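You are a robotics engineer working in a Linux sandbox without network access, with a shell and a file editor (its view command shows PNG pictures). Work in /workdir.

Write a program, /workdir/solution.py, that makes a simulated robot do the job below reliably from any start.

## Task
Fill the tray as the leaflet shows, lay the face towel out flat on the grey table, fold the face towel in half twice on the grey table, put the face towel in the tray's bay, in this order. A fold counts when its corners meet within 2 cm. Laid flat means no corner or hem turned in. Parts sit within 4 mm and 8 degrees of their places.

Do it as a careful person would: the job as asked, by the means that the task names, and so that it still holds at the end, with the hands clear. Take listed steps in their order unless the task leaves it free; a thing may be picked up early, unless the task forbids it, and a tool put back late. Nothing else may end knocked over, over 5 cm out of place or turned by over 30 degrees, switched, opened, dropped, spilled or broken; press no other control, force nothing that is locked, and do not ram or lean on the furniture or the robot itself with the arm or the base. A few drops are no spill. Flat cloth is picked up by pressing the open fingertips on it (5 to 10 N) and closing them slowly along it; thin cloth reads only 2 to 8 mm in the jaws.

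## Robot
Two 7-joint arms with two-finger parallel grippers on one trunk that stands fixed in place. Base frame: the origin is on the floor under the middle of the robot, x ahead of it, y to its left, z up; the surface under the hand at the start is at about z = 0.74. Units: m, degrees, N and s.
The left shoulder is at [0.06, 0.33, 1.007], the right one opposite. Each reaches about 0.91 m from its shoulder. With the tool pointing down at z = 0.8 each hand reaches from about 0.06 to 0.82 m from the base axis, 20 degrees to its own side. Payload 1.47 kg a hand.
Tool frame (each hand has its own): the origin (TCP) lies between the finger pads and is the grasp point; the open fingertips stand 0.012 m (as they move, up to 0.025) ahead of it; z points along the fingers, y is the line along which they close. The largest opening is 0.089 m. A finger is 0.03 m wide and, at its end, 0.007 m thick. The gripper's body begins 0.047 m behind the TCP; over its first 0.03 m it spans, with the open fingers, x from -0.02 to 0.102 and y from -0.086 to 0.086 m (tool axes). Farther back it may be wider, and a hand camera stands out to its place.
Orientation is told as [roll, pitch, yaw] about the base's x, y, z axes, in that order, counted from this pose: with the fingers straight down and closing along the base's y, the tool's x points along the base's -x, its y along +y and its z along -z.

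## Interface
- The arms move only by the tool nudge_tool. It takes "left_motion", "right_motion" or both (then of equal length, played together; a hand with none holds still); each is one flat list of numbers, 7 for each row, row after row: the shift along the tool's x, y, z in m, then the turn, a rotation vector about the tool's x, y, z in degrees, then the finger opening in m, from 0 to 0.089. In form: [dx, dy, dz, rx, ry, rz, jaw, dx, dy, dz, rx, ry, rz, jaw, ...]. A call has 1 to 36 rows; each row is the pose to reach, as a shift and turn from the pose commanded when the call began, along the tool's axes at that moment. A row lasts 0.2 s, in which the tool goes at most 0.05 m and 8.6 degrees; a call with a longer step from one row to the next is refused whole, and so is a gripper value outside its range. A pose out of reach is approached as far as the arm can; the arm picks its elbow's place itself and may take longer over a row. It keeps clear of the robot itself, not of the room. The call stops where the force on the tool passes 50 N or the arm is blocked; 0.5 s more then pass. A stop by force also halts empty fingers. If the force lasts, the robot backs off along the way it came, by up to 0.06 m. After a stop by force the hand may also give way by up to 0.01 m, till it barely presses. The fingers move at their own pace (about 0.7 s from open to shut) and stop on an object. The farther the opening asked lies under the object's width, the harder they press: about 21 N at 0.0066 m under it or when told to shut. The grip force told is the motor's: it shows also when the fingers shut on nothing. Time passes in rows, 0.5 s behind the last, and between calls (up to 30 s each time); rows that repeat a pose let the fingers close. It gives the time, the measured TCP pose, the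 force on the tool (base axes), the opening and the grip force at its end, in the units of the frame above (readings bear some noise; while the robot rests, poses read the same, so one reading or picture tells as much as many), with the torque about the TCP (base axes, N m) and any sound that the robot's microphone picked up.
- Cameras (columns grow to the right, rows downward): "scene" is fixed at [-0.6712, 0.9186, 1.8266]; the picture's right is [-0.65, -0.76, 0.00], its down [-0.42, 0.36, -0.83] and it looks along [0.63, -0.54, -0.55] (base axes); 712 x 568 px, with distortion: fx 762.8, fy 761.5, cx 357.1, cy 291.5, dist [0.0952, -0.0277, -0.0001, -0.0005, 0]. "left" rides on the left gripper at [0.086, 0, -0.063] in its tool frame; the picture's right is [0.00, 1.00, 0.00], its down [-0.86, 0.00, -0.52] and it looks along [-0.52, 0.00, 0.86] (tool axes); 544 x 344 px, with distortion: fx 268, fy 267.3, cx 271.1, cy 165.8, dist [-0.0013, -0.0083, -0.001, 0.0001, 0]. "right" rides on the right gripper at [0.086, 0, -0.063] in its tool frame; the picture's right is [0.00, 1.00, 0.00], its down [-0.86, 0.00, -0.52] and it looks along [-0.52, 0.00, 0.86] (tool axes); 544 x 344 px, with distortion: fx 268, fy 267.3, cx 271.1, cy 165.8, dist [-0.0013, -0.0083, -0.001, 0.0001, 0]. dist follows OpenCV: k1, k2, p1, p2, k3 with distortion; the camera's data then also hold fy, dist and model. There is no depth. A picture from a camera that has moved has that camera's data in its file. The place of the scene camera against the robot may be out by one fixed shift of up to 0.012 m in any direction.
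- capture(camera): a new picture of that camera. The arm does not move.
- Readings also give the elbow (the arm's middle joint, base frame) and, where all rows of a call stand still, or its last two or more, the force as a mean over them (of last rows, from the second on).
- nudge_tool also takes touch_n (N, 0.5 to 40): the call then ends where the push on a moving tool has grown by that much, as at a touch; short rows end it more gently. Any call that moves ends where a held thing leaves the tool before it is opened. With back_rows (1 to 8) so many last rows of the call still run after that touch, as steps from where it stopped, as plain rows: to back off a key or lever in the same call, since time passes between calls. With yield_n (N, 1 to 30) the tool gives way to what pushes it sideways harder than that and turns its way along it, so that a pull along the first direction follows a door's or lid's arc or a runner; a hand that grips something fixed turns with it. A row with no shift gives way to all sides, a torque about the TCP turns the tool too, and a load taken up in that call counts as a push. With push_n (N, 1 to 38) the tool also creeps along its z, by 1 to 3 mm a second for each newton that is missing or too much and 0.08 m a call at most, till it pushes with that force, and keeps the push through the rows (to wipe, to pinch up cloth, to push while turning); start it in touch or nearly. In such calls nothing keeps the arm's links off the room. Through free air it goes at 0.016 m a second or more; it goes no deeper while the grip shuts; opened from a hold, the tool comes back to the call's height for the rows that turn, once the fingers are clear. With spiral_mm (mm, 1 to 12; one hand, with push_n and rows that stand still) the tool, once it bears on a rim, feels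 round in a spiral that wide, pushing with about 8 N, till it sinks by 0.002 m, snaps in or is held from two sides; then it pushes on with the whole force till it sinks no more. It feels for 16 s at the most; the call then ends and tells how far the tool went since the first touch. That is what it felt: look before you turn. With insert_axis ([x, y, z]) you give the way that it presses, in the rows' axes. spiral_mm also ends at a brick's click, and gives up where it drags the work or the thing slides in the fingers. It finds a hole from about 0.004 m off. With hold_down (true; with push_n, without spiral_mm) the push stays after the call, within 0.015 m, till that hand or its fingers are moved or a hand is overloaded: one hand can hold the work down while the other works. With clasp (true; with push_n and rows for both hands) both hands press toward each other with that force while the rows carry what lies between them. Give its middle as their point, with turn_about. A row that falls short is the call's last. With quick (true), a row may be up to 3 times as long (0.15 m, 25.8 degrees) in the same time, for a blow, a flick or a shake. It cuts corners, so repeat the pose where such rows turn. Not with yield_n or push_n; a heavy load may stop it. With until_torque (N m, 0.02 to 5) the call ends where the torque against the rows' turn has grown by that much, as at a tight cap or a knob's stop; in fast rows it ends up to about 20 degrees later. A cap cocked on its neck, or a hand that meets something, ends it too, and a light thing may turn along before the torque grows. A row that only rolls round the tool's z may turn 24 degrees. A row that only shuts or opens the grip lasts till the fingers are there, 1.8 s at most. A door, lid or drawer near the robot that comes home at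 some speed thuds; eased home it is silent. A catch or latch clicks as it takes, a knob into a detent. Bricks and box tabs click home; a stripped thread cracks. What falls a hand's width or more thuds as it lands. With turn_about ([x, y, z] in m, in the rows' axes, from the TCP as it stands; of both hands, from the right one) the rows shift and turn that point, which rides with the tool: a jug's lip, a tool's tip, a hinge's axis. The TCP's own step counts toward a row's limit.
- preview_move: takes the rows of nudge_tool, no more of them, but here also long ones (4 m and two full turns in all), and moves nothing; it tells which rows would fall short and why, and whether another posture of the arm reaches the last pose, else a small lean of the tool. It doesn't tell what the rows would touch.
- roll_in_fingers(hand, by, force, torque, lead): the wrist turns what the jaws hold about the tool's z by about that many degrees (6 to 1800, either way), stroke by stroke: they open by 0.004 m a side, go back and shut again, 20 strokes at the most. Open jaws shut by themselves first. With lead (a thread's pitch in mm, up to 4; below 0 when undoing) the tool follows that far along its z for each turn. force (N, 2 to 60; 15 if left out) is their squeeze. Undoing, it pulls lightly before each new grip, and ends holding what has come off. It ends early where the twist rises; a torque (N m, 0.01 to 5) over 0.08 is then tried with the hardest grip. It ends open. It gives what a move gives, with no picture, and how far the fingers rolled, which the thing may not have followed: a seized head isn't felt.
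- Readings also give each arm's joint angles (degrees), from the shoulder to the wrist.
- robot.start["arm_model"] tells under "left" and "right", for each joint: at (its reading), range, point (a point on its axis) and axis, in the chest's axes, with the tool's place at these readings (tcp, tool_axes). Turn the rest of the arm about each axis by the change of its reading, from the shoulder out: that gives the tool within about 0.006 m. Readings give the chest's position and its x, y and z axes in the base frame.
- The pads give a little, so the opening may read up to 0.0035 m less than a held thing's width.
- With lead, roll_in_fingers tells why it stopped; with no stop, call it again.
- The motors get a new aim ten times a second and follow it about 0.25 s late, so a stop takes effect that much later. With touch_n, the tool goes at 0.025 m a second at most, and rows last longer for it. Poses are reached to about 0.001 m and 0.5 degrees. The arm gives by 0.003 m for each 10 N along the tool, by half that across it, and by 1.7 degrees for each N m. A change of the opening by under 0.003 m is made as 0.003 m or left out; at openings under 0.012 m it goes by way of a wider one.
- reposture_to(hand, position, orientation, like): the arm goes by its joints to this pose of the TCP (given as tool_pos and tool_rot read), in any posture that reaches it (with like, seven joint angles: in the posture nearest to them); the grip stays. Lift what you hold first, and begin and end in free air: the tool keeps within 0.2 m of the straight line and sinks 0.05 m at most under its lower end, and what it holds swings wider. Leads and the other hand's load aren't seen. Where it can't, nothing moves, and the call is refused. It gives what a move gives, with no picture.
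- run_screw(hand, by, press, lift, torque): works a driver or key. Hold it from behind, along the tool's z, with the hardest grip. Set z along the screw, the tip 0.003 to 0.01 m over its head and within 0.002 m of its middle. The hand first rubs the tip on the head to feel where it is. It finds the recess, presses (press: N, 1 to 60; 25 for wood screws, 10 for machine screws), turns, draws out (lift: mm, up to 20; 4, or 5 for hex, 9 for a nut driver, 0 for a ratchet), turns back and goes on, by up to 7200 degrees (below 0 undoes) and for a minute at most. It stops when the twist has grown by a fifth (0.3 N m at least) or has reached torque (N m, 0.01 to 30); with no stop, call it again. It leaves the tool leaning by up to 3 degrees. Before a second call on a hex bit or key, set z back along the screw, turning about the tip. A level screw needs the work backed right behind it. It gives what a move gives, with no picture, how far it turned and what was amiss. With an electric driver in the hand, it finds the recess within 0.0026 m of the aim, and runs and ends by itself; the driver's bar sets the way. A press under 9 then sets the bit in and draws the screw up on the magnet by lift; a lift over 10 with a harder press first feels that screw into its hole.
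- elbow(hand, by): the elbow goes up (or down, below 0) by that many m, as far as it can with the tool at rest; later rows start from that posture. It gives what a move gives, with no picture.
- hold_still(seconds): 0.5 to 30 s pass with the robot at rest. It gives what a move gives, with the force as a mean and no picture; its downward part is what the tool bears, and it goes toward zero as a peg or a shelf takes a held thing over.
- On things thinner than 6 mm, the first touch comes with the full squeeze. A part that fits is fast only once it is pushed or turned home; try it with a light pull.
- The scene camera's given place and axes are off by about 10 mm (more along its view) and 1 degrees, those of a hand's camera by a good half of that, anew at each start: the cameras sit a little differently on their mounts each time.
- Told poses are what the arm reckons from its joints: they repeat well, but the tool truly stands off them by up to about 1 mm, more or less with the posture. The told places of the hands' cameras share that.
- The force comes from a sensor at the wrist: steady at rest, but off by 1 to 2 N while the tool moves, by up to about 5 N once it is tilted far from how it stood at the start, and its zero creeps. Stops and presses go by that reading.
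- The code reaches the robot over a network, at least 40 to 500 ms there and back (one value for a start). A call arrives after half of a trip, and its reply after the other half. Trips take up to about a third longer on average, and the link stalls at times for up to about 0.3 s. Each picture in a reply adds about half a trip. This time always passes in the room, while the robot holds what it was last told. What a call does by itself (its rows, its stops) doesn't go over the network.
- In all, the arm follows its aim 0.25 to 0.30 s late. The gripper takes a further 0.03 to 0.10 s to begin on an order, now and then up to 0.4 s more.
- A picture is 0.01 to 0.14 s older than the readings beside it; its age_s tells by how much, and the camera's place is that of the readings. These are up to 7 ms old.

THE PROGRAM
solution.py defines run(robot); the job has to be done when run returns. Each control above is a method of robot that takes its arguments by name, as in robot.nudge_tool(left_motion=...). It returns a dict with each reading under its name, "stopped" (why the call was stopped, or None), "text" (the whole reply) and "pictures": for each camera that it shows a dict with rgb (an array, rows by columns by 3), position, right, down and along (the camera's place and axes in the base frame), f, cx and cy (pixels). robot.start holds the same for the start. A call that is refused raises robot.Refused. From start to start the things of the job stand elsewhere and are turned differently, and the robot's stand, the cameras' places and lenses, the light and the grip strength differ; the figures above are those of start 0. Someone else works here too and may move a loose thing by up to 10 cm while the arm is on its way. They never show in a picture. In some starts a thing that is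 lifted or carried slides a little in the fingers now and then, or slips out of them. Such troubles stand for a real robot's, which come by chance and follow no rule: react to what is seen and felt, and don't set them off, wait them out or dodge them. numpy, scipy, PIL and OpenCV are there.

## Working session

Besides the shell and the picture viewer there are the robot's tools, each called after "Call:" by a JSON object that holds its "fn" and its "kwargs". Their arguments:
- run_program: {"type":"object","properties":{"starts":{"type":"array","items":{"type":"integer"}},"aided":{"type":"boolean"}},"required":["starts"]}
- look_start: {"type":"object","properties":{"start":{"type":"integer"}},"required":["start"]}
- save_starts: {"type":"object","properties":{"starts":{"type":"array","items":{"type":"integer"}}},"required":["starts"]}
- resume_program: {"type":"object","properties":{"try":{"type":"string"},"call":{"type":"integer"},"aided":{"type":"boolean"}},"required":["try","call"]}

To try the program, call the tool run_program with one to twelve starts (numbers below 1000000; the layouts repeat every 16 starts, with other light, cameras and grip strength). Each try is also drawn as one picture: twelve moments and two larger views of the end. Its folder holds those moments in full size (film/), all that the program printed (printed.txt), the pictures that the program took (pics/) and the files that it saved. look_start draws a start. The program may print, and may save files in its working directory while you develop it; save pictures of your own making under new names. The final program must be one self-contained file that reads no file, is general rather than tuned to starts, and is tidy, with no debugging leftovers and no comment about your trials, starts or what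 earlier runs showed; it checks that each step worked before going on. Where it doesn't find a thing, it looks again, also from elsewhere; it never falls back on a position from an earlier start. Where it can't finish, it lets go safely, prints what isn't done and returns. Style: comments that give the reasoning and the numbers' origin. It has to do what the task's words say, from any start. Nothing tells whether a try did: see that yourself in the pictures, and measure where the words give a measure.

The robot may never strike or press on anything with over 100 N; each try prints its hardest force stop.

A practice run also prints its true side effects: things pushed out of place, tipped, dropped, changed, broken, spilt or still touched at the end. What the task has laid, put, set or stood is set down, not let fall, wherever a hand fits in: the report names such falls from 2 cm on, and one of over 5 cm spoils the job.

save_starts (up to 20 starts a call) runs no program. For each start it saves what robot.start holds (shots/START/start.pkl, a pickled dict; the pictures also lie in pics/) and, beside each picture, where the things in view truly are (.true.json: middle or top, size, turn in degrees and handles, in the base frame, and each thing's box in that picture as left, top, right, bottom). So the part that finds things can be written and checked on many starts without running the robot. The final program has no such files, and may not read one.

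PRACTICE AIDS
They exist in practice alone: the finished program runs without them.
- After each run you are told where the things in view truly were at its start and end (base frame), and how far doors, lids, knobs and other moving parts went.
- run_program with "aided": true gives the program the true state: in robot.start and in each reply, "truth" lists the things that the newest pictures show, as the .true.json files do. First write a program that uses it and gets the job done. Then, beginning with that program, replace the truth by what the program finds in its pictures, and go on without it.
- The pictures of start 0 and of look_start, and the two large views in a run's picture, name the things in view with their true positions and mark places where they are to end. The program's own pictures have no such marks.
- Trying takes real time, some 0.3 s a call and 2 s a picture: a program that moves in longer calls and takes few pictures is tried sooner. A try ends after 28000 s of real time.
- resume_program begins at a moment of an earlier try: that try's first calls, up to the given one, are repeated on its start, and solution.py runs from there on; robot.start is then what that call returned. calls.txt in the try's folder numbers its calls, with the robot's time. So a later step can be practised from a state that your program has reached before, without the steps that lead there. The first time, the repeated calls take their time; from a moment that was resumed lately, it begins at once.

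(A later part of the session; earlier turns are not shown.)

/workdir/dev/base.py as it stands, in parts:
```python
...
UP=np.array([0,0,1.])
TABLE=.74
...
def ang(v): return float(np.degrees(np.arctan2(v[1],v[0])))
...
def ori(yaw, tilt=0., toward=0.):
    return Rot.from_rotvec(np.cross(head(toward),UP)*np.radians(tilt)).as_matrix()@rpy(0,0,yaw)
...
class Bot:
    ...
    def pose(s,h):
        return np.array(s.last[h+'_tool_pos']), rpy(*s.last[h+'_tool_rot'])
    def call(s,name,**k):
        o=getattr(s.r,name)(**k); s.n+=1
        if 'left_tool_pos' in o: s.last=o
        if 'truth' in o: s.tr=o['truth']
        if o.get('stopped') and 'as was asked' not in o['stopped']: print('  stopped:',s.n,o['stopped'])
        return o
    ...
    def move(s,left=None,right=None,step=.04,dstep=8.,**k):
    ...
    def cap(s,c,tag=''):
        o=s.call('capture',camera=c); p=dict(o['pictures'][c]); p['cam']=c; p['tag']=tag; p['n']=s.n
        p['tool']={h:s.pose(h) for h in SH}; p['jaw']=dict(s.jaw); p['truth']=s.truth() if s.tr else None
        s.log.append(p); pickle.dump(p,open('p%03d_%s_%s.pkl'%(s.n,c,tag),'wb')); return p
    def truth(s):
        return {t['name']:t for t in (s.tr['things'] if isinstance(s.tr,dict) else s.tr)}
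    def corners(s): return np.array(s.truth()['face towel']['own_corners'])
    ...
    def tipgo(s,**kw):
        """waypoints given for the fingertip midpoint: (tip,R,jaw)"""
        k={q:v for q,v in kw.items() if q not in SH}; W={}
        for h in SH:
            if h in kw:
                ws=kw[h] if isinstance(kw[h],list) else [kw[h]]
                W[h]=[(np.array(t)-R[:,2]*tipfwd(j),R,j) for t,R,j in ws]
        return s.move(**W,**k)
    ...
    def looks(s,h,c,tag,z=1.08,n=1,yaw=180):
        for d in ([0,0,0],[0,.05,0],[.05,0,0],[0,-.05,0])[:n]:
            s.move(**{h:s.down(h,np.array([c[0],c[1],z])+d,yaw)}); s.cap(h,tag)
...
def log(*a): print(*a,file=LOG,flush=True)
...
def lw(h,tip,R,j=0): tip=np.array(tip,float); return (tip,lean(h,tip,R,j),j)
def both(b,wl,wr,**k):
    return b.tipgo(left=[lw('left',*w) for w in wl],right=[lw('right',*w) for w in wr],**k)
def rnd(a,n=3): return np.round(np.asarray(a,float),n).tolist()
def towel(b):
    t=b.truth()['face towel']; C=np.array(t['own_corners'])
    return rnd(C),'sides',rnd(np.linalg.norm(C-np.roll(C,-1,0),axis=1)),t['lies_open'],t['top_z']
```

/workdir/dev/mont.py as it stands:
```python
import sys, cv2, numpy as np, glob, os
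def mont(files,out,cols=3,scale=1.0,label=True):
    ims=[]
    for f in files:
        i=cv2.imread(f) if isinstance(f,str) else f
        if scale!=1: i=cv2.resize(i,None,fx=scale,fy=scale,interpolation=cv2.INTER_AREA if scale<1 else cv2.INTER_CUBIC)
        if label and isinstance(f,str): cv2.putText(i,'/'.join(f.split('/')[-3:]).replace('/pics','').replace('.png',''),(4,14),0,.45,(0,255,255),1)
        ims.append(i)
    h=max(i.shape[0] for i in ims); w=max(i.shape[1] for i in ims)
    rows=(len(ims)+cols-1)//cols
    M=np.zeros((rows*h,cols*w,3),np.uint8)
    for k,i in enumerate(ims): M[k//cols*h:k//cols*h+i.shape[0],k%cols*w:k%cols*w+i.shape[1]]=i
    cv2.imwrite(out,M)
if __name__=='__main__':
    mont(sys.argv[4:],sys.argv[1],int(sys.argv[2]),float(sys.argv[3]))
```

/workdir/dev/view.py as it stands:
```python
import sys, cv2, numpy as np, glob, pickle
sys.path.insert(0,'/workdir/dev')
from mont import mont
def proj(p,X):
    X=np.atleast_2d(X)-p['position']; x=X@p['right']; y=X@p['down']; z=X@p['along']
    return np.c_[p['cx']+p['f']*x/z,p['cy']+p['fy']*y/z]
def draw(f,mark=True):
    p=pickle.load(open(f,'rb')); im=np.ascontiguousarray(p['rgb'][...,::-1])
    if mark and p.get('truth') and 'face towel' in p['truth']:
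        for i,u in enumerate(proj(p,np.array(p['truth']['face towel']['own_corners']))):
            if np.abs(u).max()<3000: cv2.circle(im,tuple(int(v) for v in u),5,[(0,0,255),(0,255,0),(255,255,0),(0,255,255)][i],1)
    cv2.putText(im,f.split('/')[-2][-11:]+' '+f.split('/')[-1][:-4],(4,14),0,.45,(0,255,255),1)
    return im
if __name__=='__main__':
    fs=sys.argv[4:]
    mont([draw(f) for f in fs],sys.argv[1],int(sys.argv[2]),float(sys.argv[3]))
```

```bash
cd /workdir; R=$(ls -d runs/* | tail -1); cat $R/log.txt | cut -c1-300; python3 dev/view.py tmp/m.png 4 0.75 $(ls $R/*.pkl | tail -8)
```

```text
([[0.616, 0.048, 0.744], [0.322, 0.059, 0.744], [0.329, 0.345, 0.755], [0.618, 0.345, 0.743]], 'sides', [0.294, 0.286, 0.289, 0.297], 0.99, 0.755)
pinch 5 left touch 0.0048 end 0.0032 w 0.0044 26.2 t 87.5
left [0.605, 0.329, 0.743] ([[0.629, 0.062, 0.744], [0.332, 0.067, 0.744], [0.344, 0.356, 0.755], [0.606, 0.33, 0.743]], 'sides', [0.297, 0.289, 0.264, 0.269], 0.99, 0.762)
pinch 10 right touch 0.0048 end 0.0028 w 0.0056 3.6 t 103.4
right [0.602, 0.067, 0.743] ([[0.617, 0.078, 0.741], [0.348, 0.054, 0.745], [0.35, 0.344, 0.755], [0.606, 0.33, 0.744]], 'sides', [0.27, 0.29, 0.257, 0.252], 0.98, 0.763)
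  short 12 right 0.006 0.9 [3.5, 36.4, 49.6, 99.8, -32.3, 59.8, -25.0] []
mid ([[0.469, 0.085, 0.827], [0.357, 0.056, 0.745], [0.338, 0.344, 0.755], [0.473, 0.331, 0.834]], 'sides', [0.142, 0.289, 0.157, 0.246], 0.57, 0.853)
end [0.34, 0.331, 0.758] [0.334, 0.074, 0.758] ([[0.32, 0.089, 0.755], [0.352, 0.055, 0.743], [0.337, 0.345, 0.752], [0.34, 0.33, 0.758]], 'sides', [0.048, 0.291, 0.016, 0.242], 0.54, 0.777)
open ([[0.285, 0.074, 0.749], [0.353, 0.055, 0.743], [0.335, 0.345, 0.748], [0.335, 0.328, 0.78]], 'sides', [0.071, 0.291, 0.036, 0.261], 0.57, 0.78)
fold 22 ([[0.285, 0.074, 0.749], [0.353, 0.055, 0.743], [0.334, 0.346, 0.743], [0.307, 0.36, 0.756]], 'sides', [0.071, 0.292, 0.033, 0.287], 0.58, 0.761)
real 78.5161452293396
```

View /workdir/tmp/m.png

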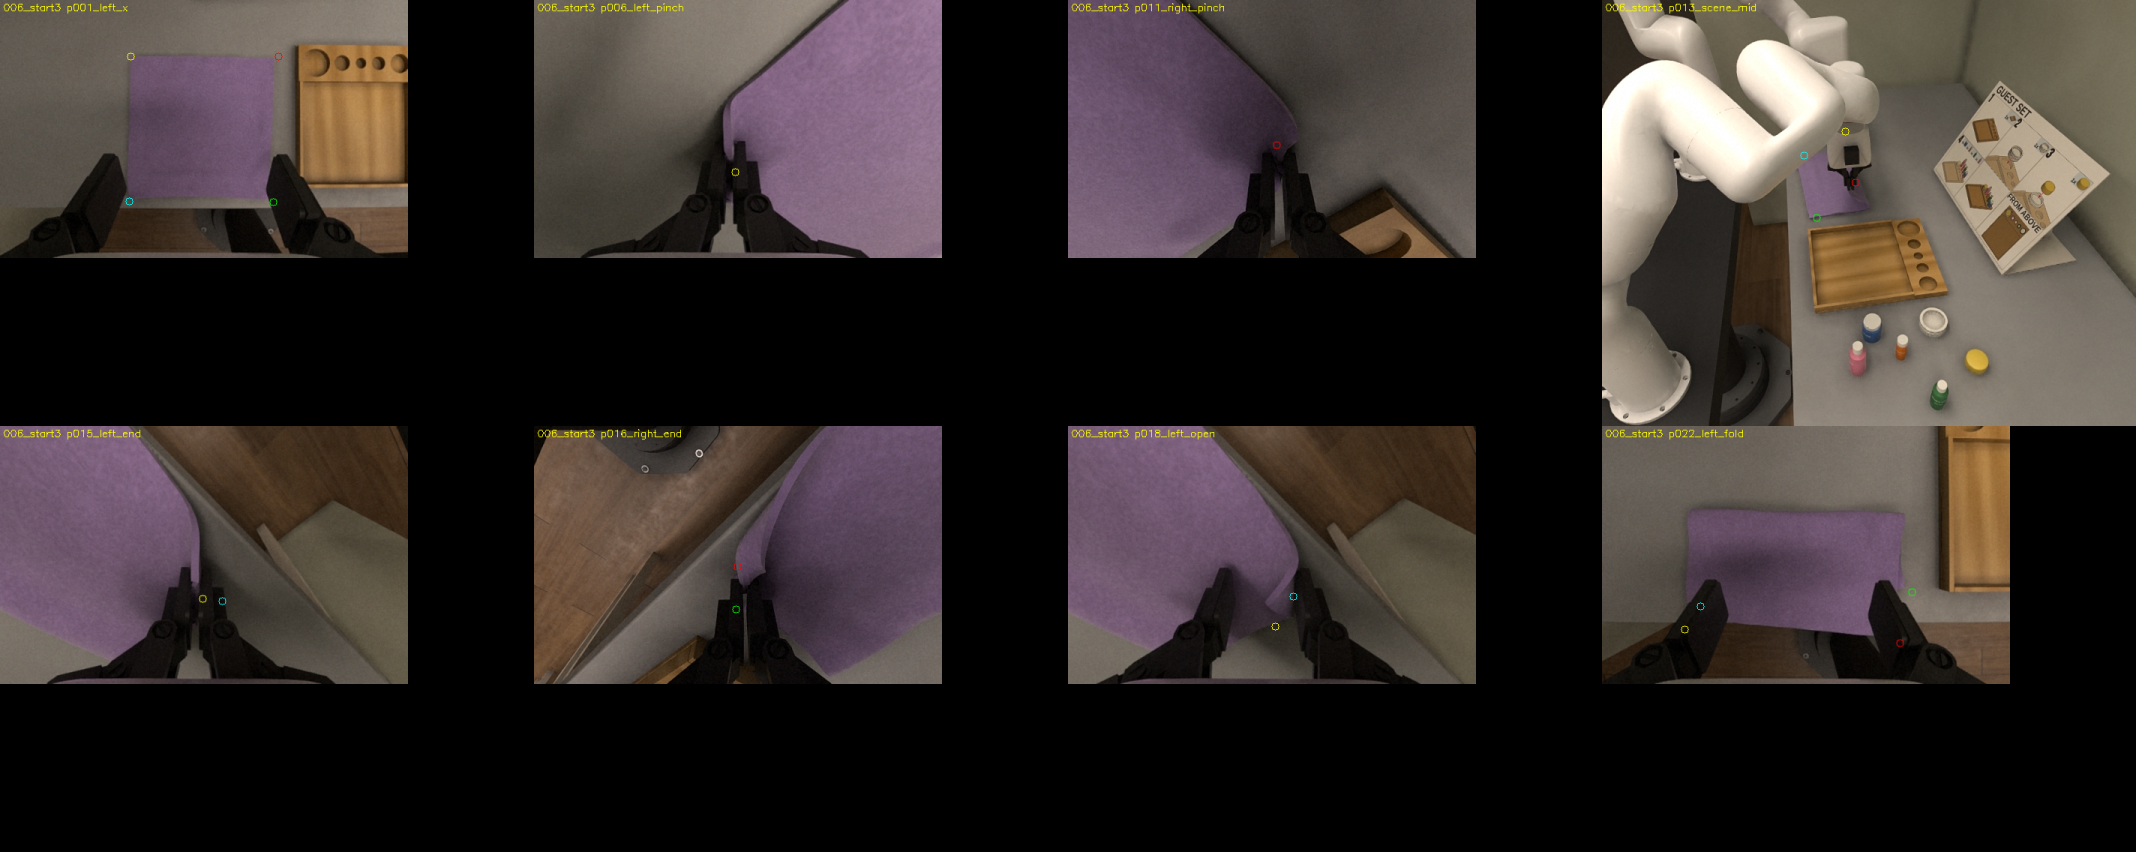

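```bash
cd /workdir; cat >> dev/base.py <<'EOF'
def hem_pinch(b,h,inner,d,yaw,jaw=.03,force=7,roll=0,n=6,stay=1.):
    """inner: where the inner pad's face comes down; d: unit vector into the cloth"""
    R=ori(yaw,roll,ang(d)); ay=R[:,1]*np.sign(R[:,1]@d)
    tip=lambda z: np.array([inner[0],inner[1],z])-ay*jaw/2
    b.tipgo(**{h:[(tip(TABLE+.08),R,jaw),(tip(TABLE+.03),R,jaw)]})
    b.tipgo(**{h:(tip(TABLE-.005),R,jaw)},touch_n=3,step=.005)
    zt=b.tip(h)[2]-TABLE; t=b.last['t']
    s=R.T@d; rows=[]
    for j in list(np.linspace(jaw,0.004,n+1)[1:])+[0,0]: rows+=list(s*(jaw-max(j,.004))/2*stay)+[0,0,0,j]
    o=b.call('nudge_tool',**{h+'_motion':[float(v) for v in rows]},push_n=force); b.jaw[h]=0
    log('pinch',b.n,h,'touch %.4f'%zt,'end',rnd(b.tip(h)-[*inner[:2],TABLE],4),'w',o[h+'_width'],o[h+'_gripper_force'],'dt %.1f'%(o['t']-t))
def named(b):
    C=b.corners(); c=C.mean(0)
    return {n:int(np.argmax((C-c)@np.array(v))) for n,v in dict(fl=(1,1,0),fr=(1,-1,0),nl=(-1,1,0),nr=(-1,-1,0)).items()}
EOF
cat > dev/e6.py <<'EOF'
def run(robot):
    b=Bot(robot); t0=time.time()
    b.cap('left','x'); N=named(b)
    for name,jaw,dist,roll in (('fl',.03,.025,0),('fr',.02,.018,0),('nr',.04,.022,6),('fl',.03,.035,0),('fr',.03,.015,8),('nr',.02,.025,0)):
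        C=b.corners(); k=C[N[name]]; d=np.array([-1. if name[0]=='f' else 1.,0,0]); s=np.array([0,-1. if name[1]=='l' else 1.,0])
        inner=k+d*dist+s*.02; yaw=90 if name[1]=='l' else 270
        log('---',name,jaw,dist,roll)
        hem_pinch(b,'left',inner,d,yaw,jaw,roll=roll); b.cap('left','pinch'); log('  moved',rnd((b.corners()-C)*1000,0))
        tp=b.tip('left'); R=b.pose('left')[1]
        b.tipgo(left=(tp+UP*.05+d*.02,R,0),step=.015); b.cap('left','up'); log('  corner-tip',rnd((b.corners()[N[name]]-b.tip('left'))*1000,0),b.last['left_width'],b.last['left_gripper_force'])
        b.tipgo(left=[(tp+UP*.006,R,0),(tp+UP*.006,R,.04),(tp+UP*.006,R,.04),(tp+UP*.08,R,.04)],step=.015); b.cap('left','rel'); log('  after',rnd((b.corners()-C)*1000,0))
    log('real',time.time()-t0)
EOF
cat dev/base.py dev/e6.py > solution.py
```

```text
(no output)
```

Call:
{"fn": "resume_program", "kwargs": {"try": "005_start3", "call": 44, "aided": true}}

```text
start 3: the program ran to its end; ended at 178 s after 49 calls; force stops 0; side effects: none; picture: runs/007_start3/film.png
truly, at the start (base frame, m): small soap dish middle [0.587, -0.301, 0.751], turned -178.0 degrees; bath foam bottle middle [0.421, -0.366, 0.782], turned -103.0 degrees; lip balm stick middle [0.506, -0.355, 0.771], turned -40.0 degrees; body oil bottle middle [0.549, -0.449, 0.776], turned -22.0 degrees; foot soak jar middle [0.459, -0.302, 0.766], turned -82.0 degrees; round guest soap middle [0.642, -0.393, 0.751], turned 115.0 degrees; face towel middle [0.582, 0.253, 0.758], its own corners [[0.542, 0.292, 0.743], [0.472, 0.217, 0.743], [0.719, 0.157, 0.743], [0.587, 0.359, 0.747]], 43% lying open; grey table top [0.67, 0.109, 0.74], turned 90.0 degrees; tray's bay top [0.461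, -0.116, 0.746], turned 90.0 degrees; guest tray middle [0.495, -0.116, 0.751], turned -90.0 degrees
truly, at the end (base frame, m): small soap dish middle [0.587, -0.301, 0.751], turned -178.0 degrees; bath foam bottle middle [0.421, -0.366, 0.782], turned -103.0 degrees; lip balm stick middle [0.506, -0.355, 0.771], turned -40.0 degrees; body oil bottle middle [0.549, -0.449, 0.776], turned -22.0 degrees; foot soak jar middle [0.459, -0.302, 0.766], turned -82.0 degrees; round guest soap middle [0.642, -0.393, 0.751], turned 115.0 degrees; face towel middle [0.476, 0.207, 0.743], its own corners [[0.623, 0.067, 0.747], [0.333, 0.057, 0.746], [0.332, 0.347, 0.755], [0.621, 0.354, 0.743]], 99% lying open; grey table top [0.67, 0.109, 0.74], turned 90.0 degrees; tray's bay top [0.461, -0.116, 0.746], turned 90.0 degrees; guest tray middle [0.495, -0.116, 0.751], turned -90.0 degrees
  stopped: 14 stopped in row 4 (left hand): the held thing left the tool; the commanded pose is now the measured one
```

```bash
cd /workdir; R=$(ls -d runs/* | tail -1); cat $R/log.txt | cut -c1-300 | sed 's/\.0\b//g'; python3 - <<EOF
import sys,glob; sys.path.insert(0,'dev')
from view import *
fs=[f for t in ('pinch','up','rel') for f in sorted(glob.glob('$R/*_'+t+'.pkl'))]
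mont([draw(f)[80:310,150:400] for f in fs],'tmp/m.png',6,1.3)
EOF
```

```text
--- fl 0.03 0.025 0
pinch 4 left touch 0.0050 end [0.0042, 0.0009, 0.0035] w 0.0036 7 dt 7
  moved [[3, 5, 0], [0, 0, 0], [2, 3, 0], [-20, 1, -1]]
  corner-tip [0, 18, -3] 0.0036 6.5
  after [[4, 8, 0], [1, -1, 0], [2, 2, 0], [-3, 3, 0]]
--- fr 0.02 0.018 0
pinch 12 left touch 0.0046 end [0.0038, -0.0003, 0.0028] w 0 2.5 dt 7
  moved [[-10, 0, -3], [4, -2, 0], [0, 0, 0], [1, 2, 0]]
  corner-tip [31, -19, -33] 0 3.1
  after [[-1, 1, -1], [4, -2, 0], [0, 0, 0], [1, 2, 0]]
--- nr 0.04 0.022 6
pinch 20 left touch 0.0032 end [-0.001, -0.0011, 0.0026] w 0.004 7.3 dt 7.1
  moved [[-1, -1, 0], [19, 3, 11], [-3, -2, 0], [0, 0, 0]]
  corner-tip [-1, -17, 13] 0.0036 6.2
  after [[-1, -1, 0], [-1, 0, 3], [-4, -4, 0], [0, 0, 0]]
--- fl 0.03 0.035 0
pinch 28 left touch 0.0049 end [0.0048, -0.0002, 0.0036] w 0.0036 28 dt 2.6
  moved [[4, 3, 0], [0, 4, 0], [13, 9, 0], [-22, -1, -1]]
  short 30 left 0.005 0.4 [-2.8, 18.7, 2.9, 120, -1.7, 41.5, -88.7] []
  corner-tip [10, 13, -12] 0.0036 27.8
  after [[7, 12, 0], [3, 3, 1], [9, 7, 0], [2, 2, 0]]
--- fr 0.03 0.015 8
pinch 36 left touch 0.0037 end [0.0037, 0.0001, 0.0033] w 0.0072 14.1 dt 7
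  moved [[-10, 1, 1], [4, -1, 0], [-1, 0, 0], [1, 2, 0]]
  short 38 left 0.006 0.4 [37.8, 39.3, -19, 88.1, 16.9, 62.7, 103.3] []
  corner-tip [0, -18, 0] 0.0036 3.7
  after [[-2, 0, 4], [4, -1, -1], [-1, 0, 0], [3, 2, 0]]
--- nr 0.02 0.025 0
pinch 44 left touch 0.0047 end [-0.0013, -0.0008, 0.0032] w 0 4.9 dt 7
  moved [[0, -1, 0], [16, 1, -5], [-3, -3, 0], [0, 0, 0]]
  corner-tip [-43, -21, -43] 0 4.4
  after [[0, -1, 0], [0, -1, -1], [-3, -3, 0], [0, 0, 0]]
real 120.76640009880066
```

View /workdir/tmp/m.png

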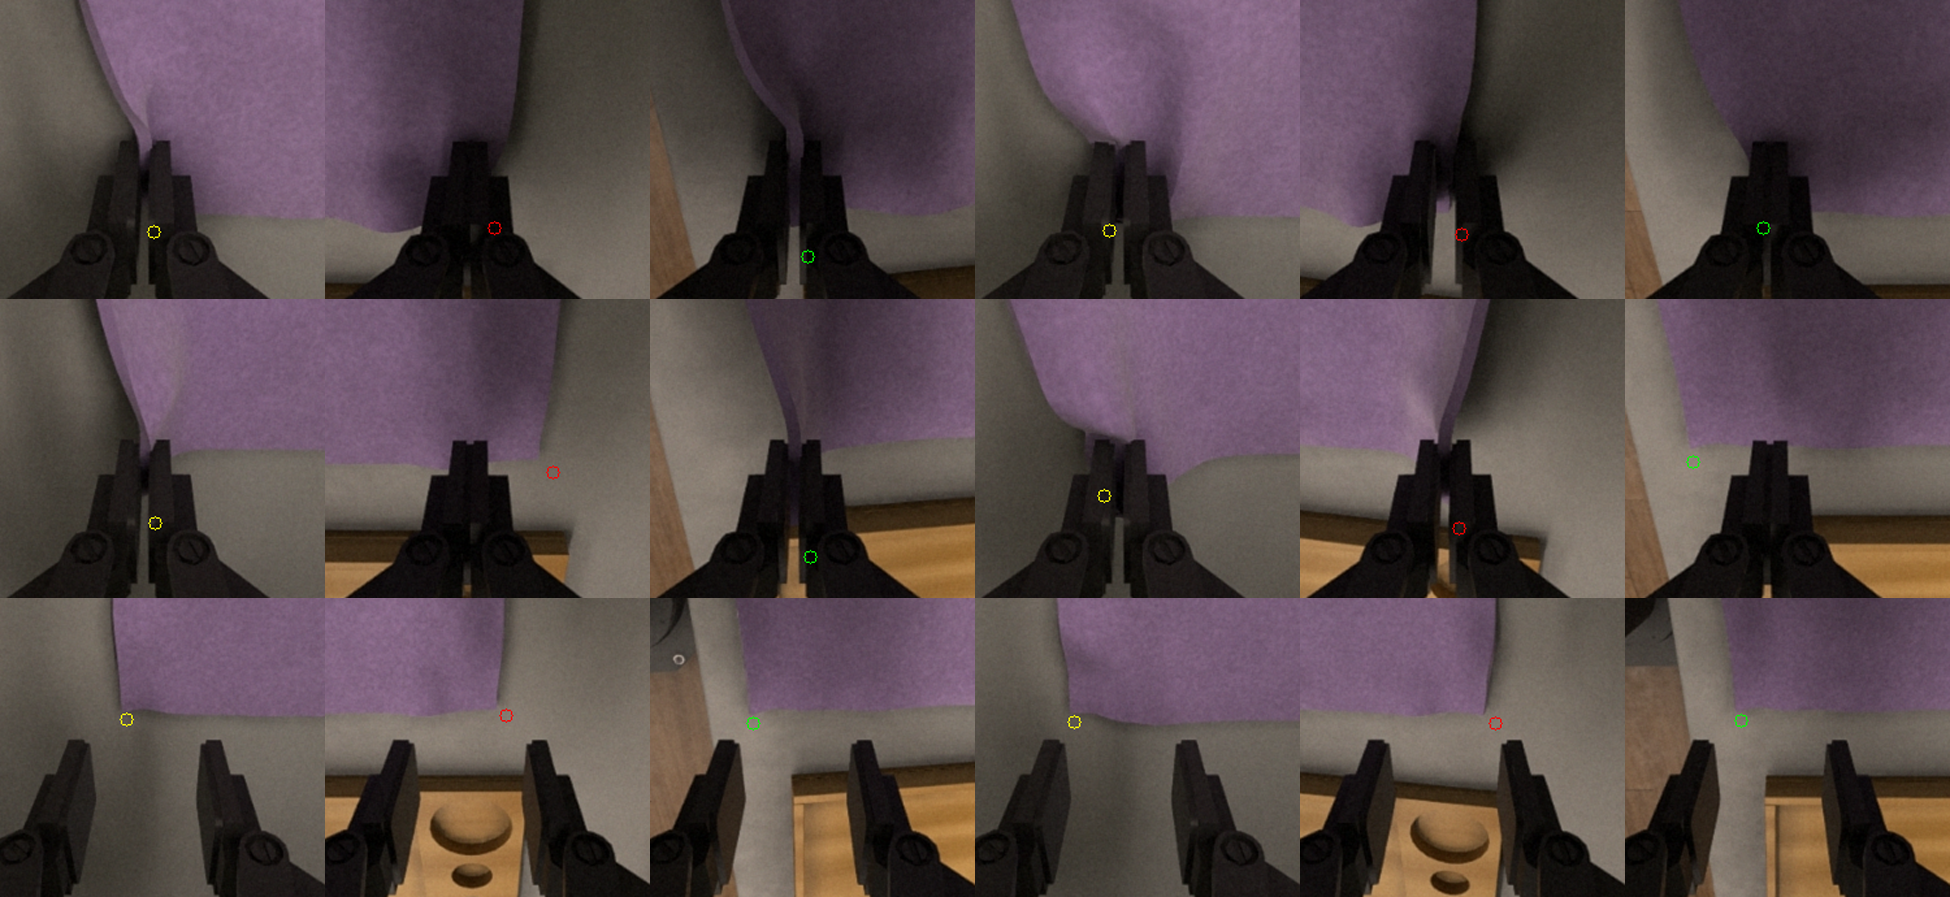

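```bash
cd /workdir; cat >> dev/base.py <<'EOF'
def arc(P,E,h,n=8,z0=.745,z1=.757):
    out=[]
    for f in np.linspace(0,1,n+1)[1:]:
        p=P+(E-P)*(1-np.cos(np.pi*f))/2; p[2]=z0+h*np.sin(np.pi*f)**.8+(z1-z0)*f; out.append(p)
    return out
EOF
cat > dev/e7.py <<'EOF'
def run(robot):
    b=Bot(robot); t0=time.time()
    b.cap('left','x'); N=named(b); C=b.corners(); X=np.array([1.,0,0]); Y=np.array([0,1.,0])
    T=b.truth(); bay=np.array(T["tray's bay"]['top'])
    dist=.022; side=.018
    G={'left':C[N['nl']]+X*dist-Y*side,'right':C[N['nr']]+X*dist+Y*side}; YW={'left':90,'right':-90}
    for h in G:
        hem_pinch(b,h,G[h],X,YW[h],.04,roll=6); log('  corner-tip',rnd((b.corners()[N['n'+h[0]]]-b.tip(h))*1000,0))
    log('moved',rnd((b.corners()-C)*1000,0))
    E={'left':C[N['fl']]-X*dist-Y*side,'right':C[N['fr']]-X*dist+Y*side}
    W={h:[(p,ori(YW[h])) for p in arc(b.tip(h),E[h],.085)] for h in G}
    both(b,W['left'],W['right'],step=.02); b.cap('left','end'); log('end',rnd(b.tip('left')),rnd(b.tip('right')),towel(b))
    both(b,[(*W['left'][-1],.05)]*2,[(*W['right'][-1],.05)]*2); b.cap('left','open'); log('open',towel(b))
    both(b,[(W['left'][-1][0]+UP*.1,W['left'][-1][1],.05)],[(W['right'][-1][0]+UP*.1,W['right'][-1][1],.05)],step=.02)
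    b.move(right=([.35,-.3,1.05],ori(-180)))
    C=b.corners(); c=np.array(b.truth()['face towel']['centre'])
    b.looks('left',c-X*.03,'fold',z=1.02)
    log('fold',b.n,towel(b),b.truth()['face towel']['corners'],rnd((C[N['nl']]-C[N['fl']])*1000,0),rnd((C[N['nr']]-C[N['fr']])*1000,0))
    dist=.025; ex=.065
    L=(C[N['nl']]+C[N['fl']])/2; Rr=(C[N['nr']]+C[N['fr']])/2
    g=L-X*ex-Y*dist; e=Rr-X*ex+Y*dist
    hem_pinch(b,'left',g,-Y,180,.05,roll=10); b.cap('left','pinch2'); log('moved',rnd((b.corners()-C)*1000,0))
    P=arc(b.tip('left'),e,.09,z1=.768)
    b.tipgo(left=[lw('left',p,ori(180)) for p in P[:4]],step=.02); b.cap('scene','mid'); log('mid',towel(b))
    b.tipgo(left=[lw('left',p,ori(180)) for p in P[4:]],step=.02); b.cap('left','end2'); log('end',towel(b))
    b.tipgo(left=[lw('left',P[-1],ori(180),.05)]*2+[lw('left',P[-1]+UP*.1,ori(180),.05)],step=.02)
    c=np.array(b.truth()['face towel']['centre'])
    b.looks('left',c-X*.03,'fold2',z=.98); b.cap('scene','fold2')
    log('fold2',b.n,towel(b),b.truth()['face towel']['corners'])
    log('real',time.time()-t0)
EOF
cat dev/base.py dev/e7.py > solution.py
```

```text
(no output)
```

Call:
{"fn": "resume_program", "kwargs": {"try": "005_start3", "call": 44, "aided": true}}

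```text
start 3: the program ran to its end; ended at 127 s after 27 calls; force stops 0; side effects: none; picture: runs/008_start3/film.png
truly, at the start (base frame, m): small soap dish middle [0.587, -0.301, 0.751], turned -178.0 degrees; bath foam bottle middle [0.421, -0.366, 0.782], turned -103.0 degrees; lip balm stick middle [0.506, -0.355, 0.771], turned -40.0 degrees; body oil bottle middle [0.549, -0.449, 0.776], turned -22.0 degrees; foot soak jar middle [0.459, -0.302, 0.766], turned -82.0 degrees; round guest soap middle [0.642, -0.393, 0.751], turned 115.0 degrees; face towel middle [0.582, 0.253, 0.758], its own corners [[0.542, 0.292, 0.743], [0.472, 0.217, 0.743], [0.719, 0.157, 0.743], [0.587, 0.359, 0.747]], 43% lying open; grey table top [0.67, 0.109, 0.74], turned 90.0 degrees; tray's bay top [0.461, -0.116, 0.746], turned 90.0 degrees; guest tray middle [0.495, -0.116, 0.751], turned -90.0 degrees
truly, at the end (base frame, m): small soap dish middle [0.587, -0.301, 0.751], turned -178.0 degrees; bath foam bottle middle [0.421, -0.366, 0.782], turned -103.0 degrees; lip balm stick middle [0.506, -0.355, 0.771], turned -40.0 degrees; body oil bottle middle [0.549, -0.449, 0.776], turned -22.0 degrees; foot soak jar middle [0.459, -0.302, 0.766], turned -82.0 degrees; round guest soap middle [0.642, -0.393, 0.751], turned 115.0 degrees; face towel middle [0.544, 0.114, 0.752], its own corners [[0.616, 0.056, 0.743], [0.611, 0.055, 0.749], [0.611, 0.026, 0.747], [0.606, 0.037, 0.76]], 28% lying open; grey table top [0.67, 0.109, 0.74], turned 90.0 degrees; tray's bay top [0.461, -0.116, 0.746], turned 90.0 degrees; guest tray middle [0.495, -0.116, 0.751], turned -90.0 degrees; leaflet middle [0.858, 0.014, 0.873], turned -85.0 degrees
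```

```bash
cd /workdir; R=$(ls -d runs/* | tail -1); cat $R/log.txt | cut -c1-330 | sed 's/\.0\b//g'; python3 dev/view.py tmp/m.png 4 0.8 $(ls $R/*.pkl | tail -8)
```

```text
pinch 4 left touch 0.0033 end [0.0015, -0.0001, 0.0042] w 0.0036 28 dt 2.6
  corner-tip [-3, 18, 16]
pinch 7 right touch 0.0028 end [-0.0006, 0.0016, 0.0025] w 0.004 9.4 dt 7
  corner-tip [-1, -14, 2]
moved [[0, 0, 0], [20, 6, 1], [22, 0, 6], [-2, 1, 0]]
end [0.596, 0.326, 0.756] [0.594, 0.065, 0.753] ([[0.615, 0.049, 0.743], [0.593, 0.051, 0.755], [0.596, 0.345, 0.772], [0.616, 0.346, 0.743]], 'sides', [0.025, 0.295, 0.035, 0.297], 0.51, 0.772)
open ([[0.614, 0.05, 0.743], [0.608, 0.05, 0.756], [0.616, 0.339, 0.773], [0.616, 0.346, 0.743]], 'sides', [0.014, 0.29, 0.031, 0.296], 0.51, 0.773)
fold 15 ([[0.614, 0.05, 0.743], [0.608, 0.05, 0.756], [0.625, 0.341, 0.745], [0.616, 0.346, 0.743]], 'sides', [0.014, 0.292, 0.01, 0.296], 0.51, 0.763) [[0.471, 0.052, 0.751], [0.614, 0.05, 0.743], [0.625, 0.341, 0.745], [0.482, 0.348, 0.758]] [9, -5, 2] [-6, 0, 13]
pinch 18 left touch 0.0062 end [0.002, 0.0018, 0.0053] w 0.0112 27.9 dt 2.2
moved [[1, 4, 0], [0, 5, 0], [-6, 2, 4], [-6, 0, 0]]
mid ([[0.615, 0.054, 0.743], [0.608, 0.055, 0.756], [0.614, 0.215, 0.84], [0.604, 0.22, 0.834]], 'sides', [0.015, 0.181, 0.013, 0.19], 0.31, 0.87)
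end ([[0.615, 0.056, 0.743], [0.61, 0.057, 0.753], [0.614, 0.083, 0.773], [0.603, 0.095, 0.767]], 'sides', [0.011, 0.033, 0.017, 0.047], 0.24, 0.803)
fold2 27 ([[0.616, 0.056, 0.743], [0.611, 0.055, 0.749], [0.611, 0.026, 0.747], [0.606, 0.037, 0.76]], 'sides', [0.008, 0.029, 0.018, 0.027], 0.28, 0.776) [[0.471, 0.187, 0.747], [0.472, 0.037, 0.765], [0.611, 0.026, 0.747], [0.617, 0.189, 0.747]]
real 74.5792760848999
```

View /workdir/tmp/m.png

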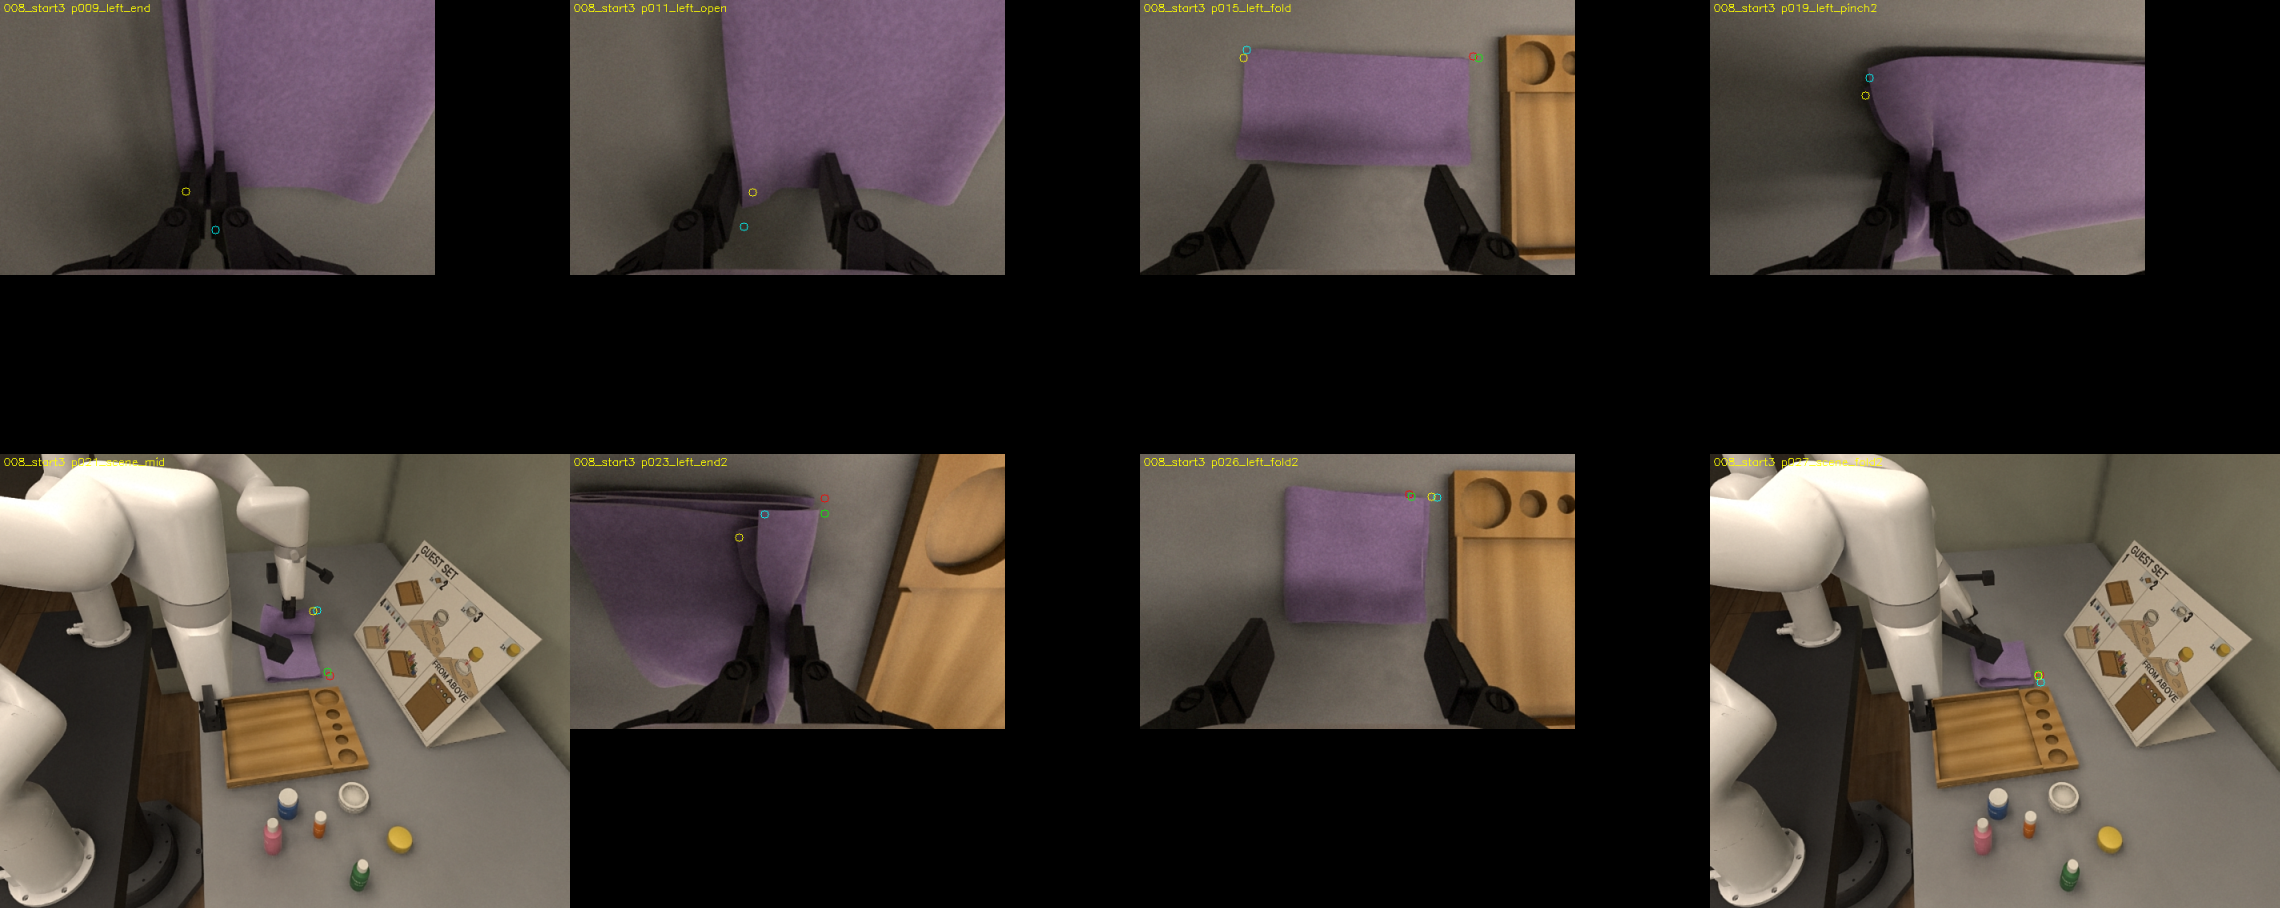

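```bash
cd /workdir; cat >> dev/base.py <<'EOF'
def press_release(b,h,d,jaw=.05,force=3,lift=.08):
    """d: unit vector toward the trailing cloth"""
    R=b.pose(h)[1]
    b.tipgo(**{h:(b.tip(h)-UP*.035,R,0)},touch_n=force,step=.004)
    p=b.tip(h); w=b.last[h+'_width']; log('  pressed at',rnd(p,4),w,b.last[h+'_ft_force'])
    js=np.linspace(w,jaw,6)[1:]; ay=R[:,1]*np.sign(R[:,1]@d)
    b.tipgo(**{h:[(p-ay*(j-w)/2,R,j) for j in js]})
    b.tipgo(**{h:[(b.tip(h)+UP*.01,R,jaw),(b.tip(h)+UP*lift,R,jaw)]},step=.02)
def rel(b):
    C=b.corners(); C=C[np.argsort(C[:,2])]; return rnd((C-C[0])*1000,0)
EOF
cat > dev/e8.py <<'EOF'
def run(robot):
    b=Bot(robot); t0=time.time()
    b.cap('left','x'); C=b.corners(); X=np.array([1.,0,0]); Y=np.array([0,1.,0])
    T=b.truth(); bay=np.array(T["tray's bay"]['top'])
    dist=.025; ex=.06
    L=C[C[:,1]>C[:,1].mean()].mean(0); Rr=C[C[:,1]<C[:,1].mean()].mean(0)
    e=L-X*ex-Y*(dist-.005); g=Rr-X*ex+Y*dist
    hem_pinch(b,'left',g,Y,180,.05,roll=10); b.cap('left','pinch2'); log('moved',rnd((b.corners()-C)*1000,0))
    P=arc(b.tip('left'),e,.09,z1=.775)
    b.tipgo(left=[lw('left',p,ori(180)) for p in P],step=.02); b.cap('left','end2'); log('end',towel(b))
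    press_release(b,'left',-Y)
    c=np.array(b.truth()['face towel']['centre'])
    b.looks('left',c-X*.03,'fold2',z=.98)
    log('fold2',b.n,towel(b),b.truth()['face towel']['corners'],'moved',rnd((b.corners()-C)*1000,0))
    C=b.corners(); L=C.mean(0); dist=.03
    g=L-X*.06-Y*dist
    hem_pinch(b,'left',g,-Y,180,.065,roll=12); b.cap('left','pinch3'); log('moved',rnd((b.corners()-C)*1000,0))
    p=b.tip('left'); R=ori(180)
    b.tipgo(left=[lw('left',p+UP*.06-Y*.025,R),lw('left',p+UP*.18-Y*.08,R)],step=.02); b.cap('scene','up'); b.cap('left','up'); log('up',rnd(b.tip('left')),towel(b))
    q=bay+X*.012
    b.tipgo(left=[lw('left',q-Y*.075+UP*.18,R)],step=.025)
    b.tipgo(left=[lw('left',q+Y*y+UP*z,R) for y,z in ((-.065,.13),(-.01,.08),(.03,.04),(.045,.03))],step=.015); b.cap('scene','down'); log('down',towel(b))
    press_release(b,'left',-Y,.06)
    b.looks('left',bay-X*.03,'bay',z=1.0); b.cap('scene','bay')
    log('bay',b.n,bay,towel(b),b.truth()['face towel']['corners'])
    log('real',time.time()-t0)
EOF
cat dev/base.py dev/e8.py > solution.py
```

```text
(no output)
```

Call:
{"fn": "resume_program", "kwargs": {"try": "008_start3", "call": 59, "aided": true}}

```text
start 3: the program ran to its end; ended at 155 s after 28 calls; force stops 0; side effects: none; picture: runs/009_start3/film.png
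truly, at the start (base frame, m): small soap dish middle [0.587, -0.301, 0.751], turned -178.0 degrees; bath foam bottle middle [0.421, -0.366, 0.782], turned -103.0 degrees; lip balm stick middle [0.506, -0.355, 0.771], turned -40.0 degrees; body oil bottle middle [0.549, -0.449, 0.776], turned -22.0 degrees; foot soak jar middle [0.459, -0.302, 0.766], turned -82.0 degrees; round guest soap middle [0.642, -0.393, 0.751], turned 115.0 degrees; face towel middle [0.582, 0.253, 0.758], its own corners [[0.542, 0.292, 0.743], [0.472, 0.217, 0.743], [0.719, 0.157, 0.743], [0.587, 0.359, 0.747]], 43% lying open; grey table top [0.67, 0.109, 0.74], turned 90.0 degrees; tray's bay top [0.461, -0.116, 0.746], turned 90.0 degrees; guest tray middle [0.495, -0.116, 0.751], turned -90.0 degrees
truly, at the end (base frame, m): small soap dish middle [0.587, -0.301, 0.751], turned -178.0 degrees; bath foam bottle middle [0.421, -0.366, 0.782], turned -103.0 degrees; lip balm stick middle [0.506, -0.355, 0.771], turned -40.0 degrees; body oil bottle middle [0.549, -0.449, 0.776], turned -22.0 degrees; foot soak jar middle [0.459, -0.302, 0.766], turned -82.0 degrees; round guest soap middle [0.642, -0.393, 0.751], turned 115.0 degrees; face towel middle [0.467, -0.102, 0.758], its own corners [[0.537, -0.044, 0.769], [0.53, -0.015, 0.749], [0.538, -0.037, 0.752], [0.529, -0.036, 0.749]], 27% lying open; grey table top [0.67, 0.109, 0.74], turned 90.0 degrees; tray's bay top [0.461, -0.116, 0.746], turned 90.0 degrees; guest tray middle [0.495, -0.116, 0.751], turned -90.0 degrees
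```

```bash
cd /workdir; R=$(ls -d runs/* | tail -1); cat $R/log.txt | cut -c1-400 | sed 's/\.0\b//g'; python3 dev/view.py tmp/m.png 4 0.8 $(ls $R/*.pkl | grep -v -E "_x|end2" | tail -8)
```

```text
pinch 4 left touch 0.0059 end [0.0014, -0.0036, 0.0064] w 0.0092 28.2 dt 2.8
moved [[-3, 2, 12], [-6, 6, 14], [1, -5, 1], [2, -5, 0]]
end ([[0.617, 0.318, 0.793], [0.608, 0.328, 0.802], [0.626, 0.336, 0.746], [0.618, 0.341, 0.743]], 'sides', [0.016, 0.059, 0.01, 0.055], 0.25, 0.802)
  pressed at [0.5586, 0.3259, 0.7573] 0.0068 [-0.5, 0, 1.8]
fold2 12 ([[0.627, 0.333, 0.76], [0.623, 0.357, 0.743], [0.629, 0.329, 0.746], [0.621, 0.335, 0.743]], 'sides', [0.03, 0.029, 0.01, 0.018], 0.29, 0.787) [[0.472, 0.212, 0.748], [0.617, 0.191, 0.752], [0.623, 0.357, 0.743], [0.498, 0.356, 0.771]] moved [[13, 283, 17], [15, 307, -13], [4, -12, 1], [5, -11, 0]]
pinch 15 left touch 0.0086 end [0.0028, 0.0014, 0.0119] w 0.0092 28.2 dt 2.9
moved [[-4, -18, 25], [-4, -24, 14], [1, -8, 18], [-2, -10, 16]]
up [0.568, 0.228, 0.928] ([[0.624, 0.201, 0.95], [0.621, 0.245, 0.933], [0.631, 0.229, 0.939], [0.622, 0.235, 0.933]], 'sides', [0.047, 0.02, 0.012, 0.038], 0.09, 0.964)
down ([[0.532, -0.082, 0.805], [0.524, -0.047, 0.785], [0.536, -0.061, 0.79], [0.526, -0.057, 0.783]], 'sides', [0.041, 0.019, 0.013, 0.034], 0.22, 0.814)
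  pressed at [0.4741, -0.0696, 0.7656] 0.0088 [0.7, 0.3, 1.9]
bay 28 [ 0.461 -0.116  0.746] ([[0.537, -0.044, 0.769], [0.53, -0.015, 0.749], [0.538, -0.037, 0.752], [0.529, -0.036, 0.749]], 'sides', [0.036, 0.024, 0.01, 0.023], 0.27, 0.789) [[0.401, -0.028, 0.77], [0.392, -0.169, 0.751], [0.536, -0.181, 0.758], [0.53, -0.015, 0.749]]
real 74.55860161781311
```

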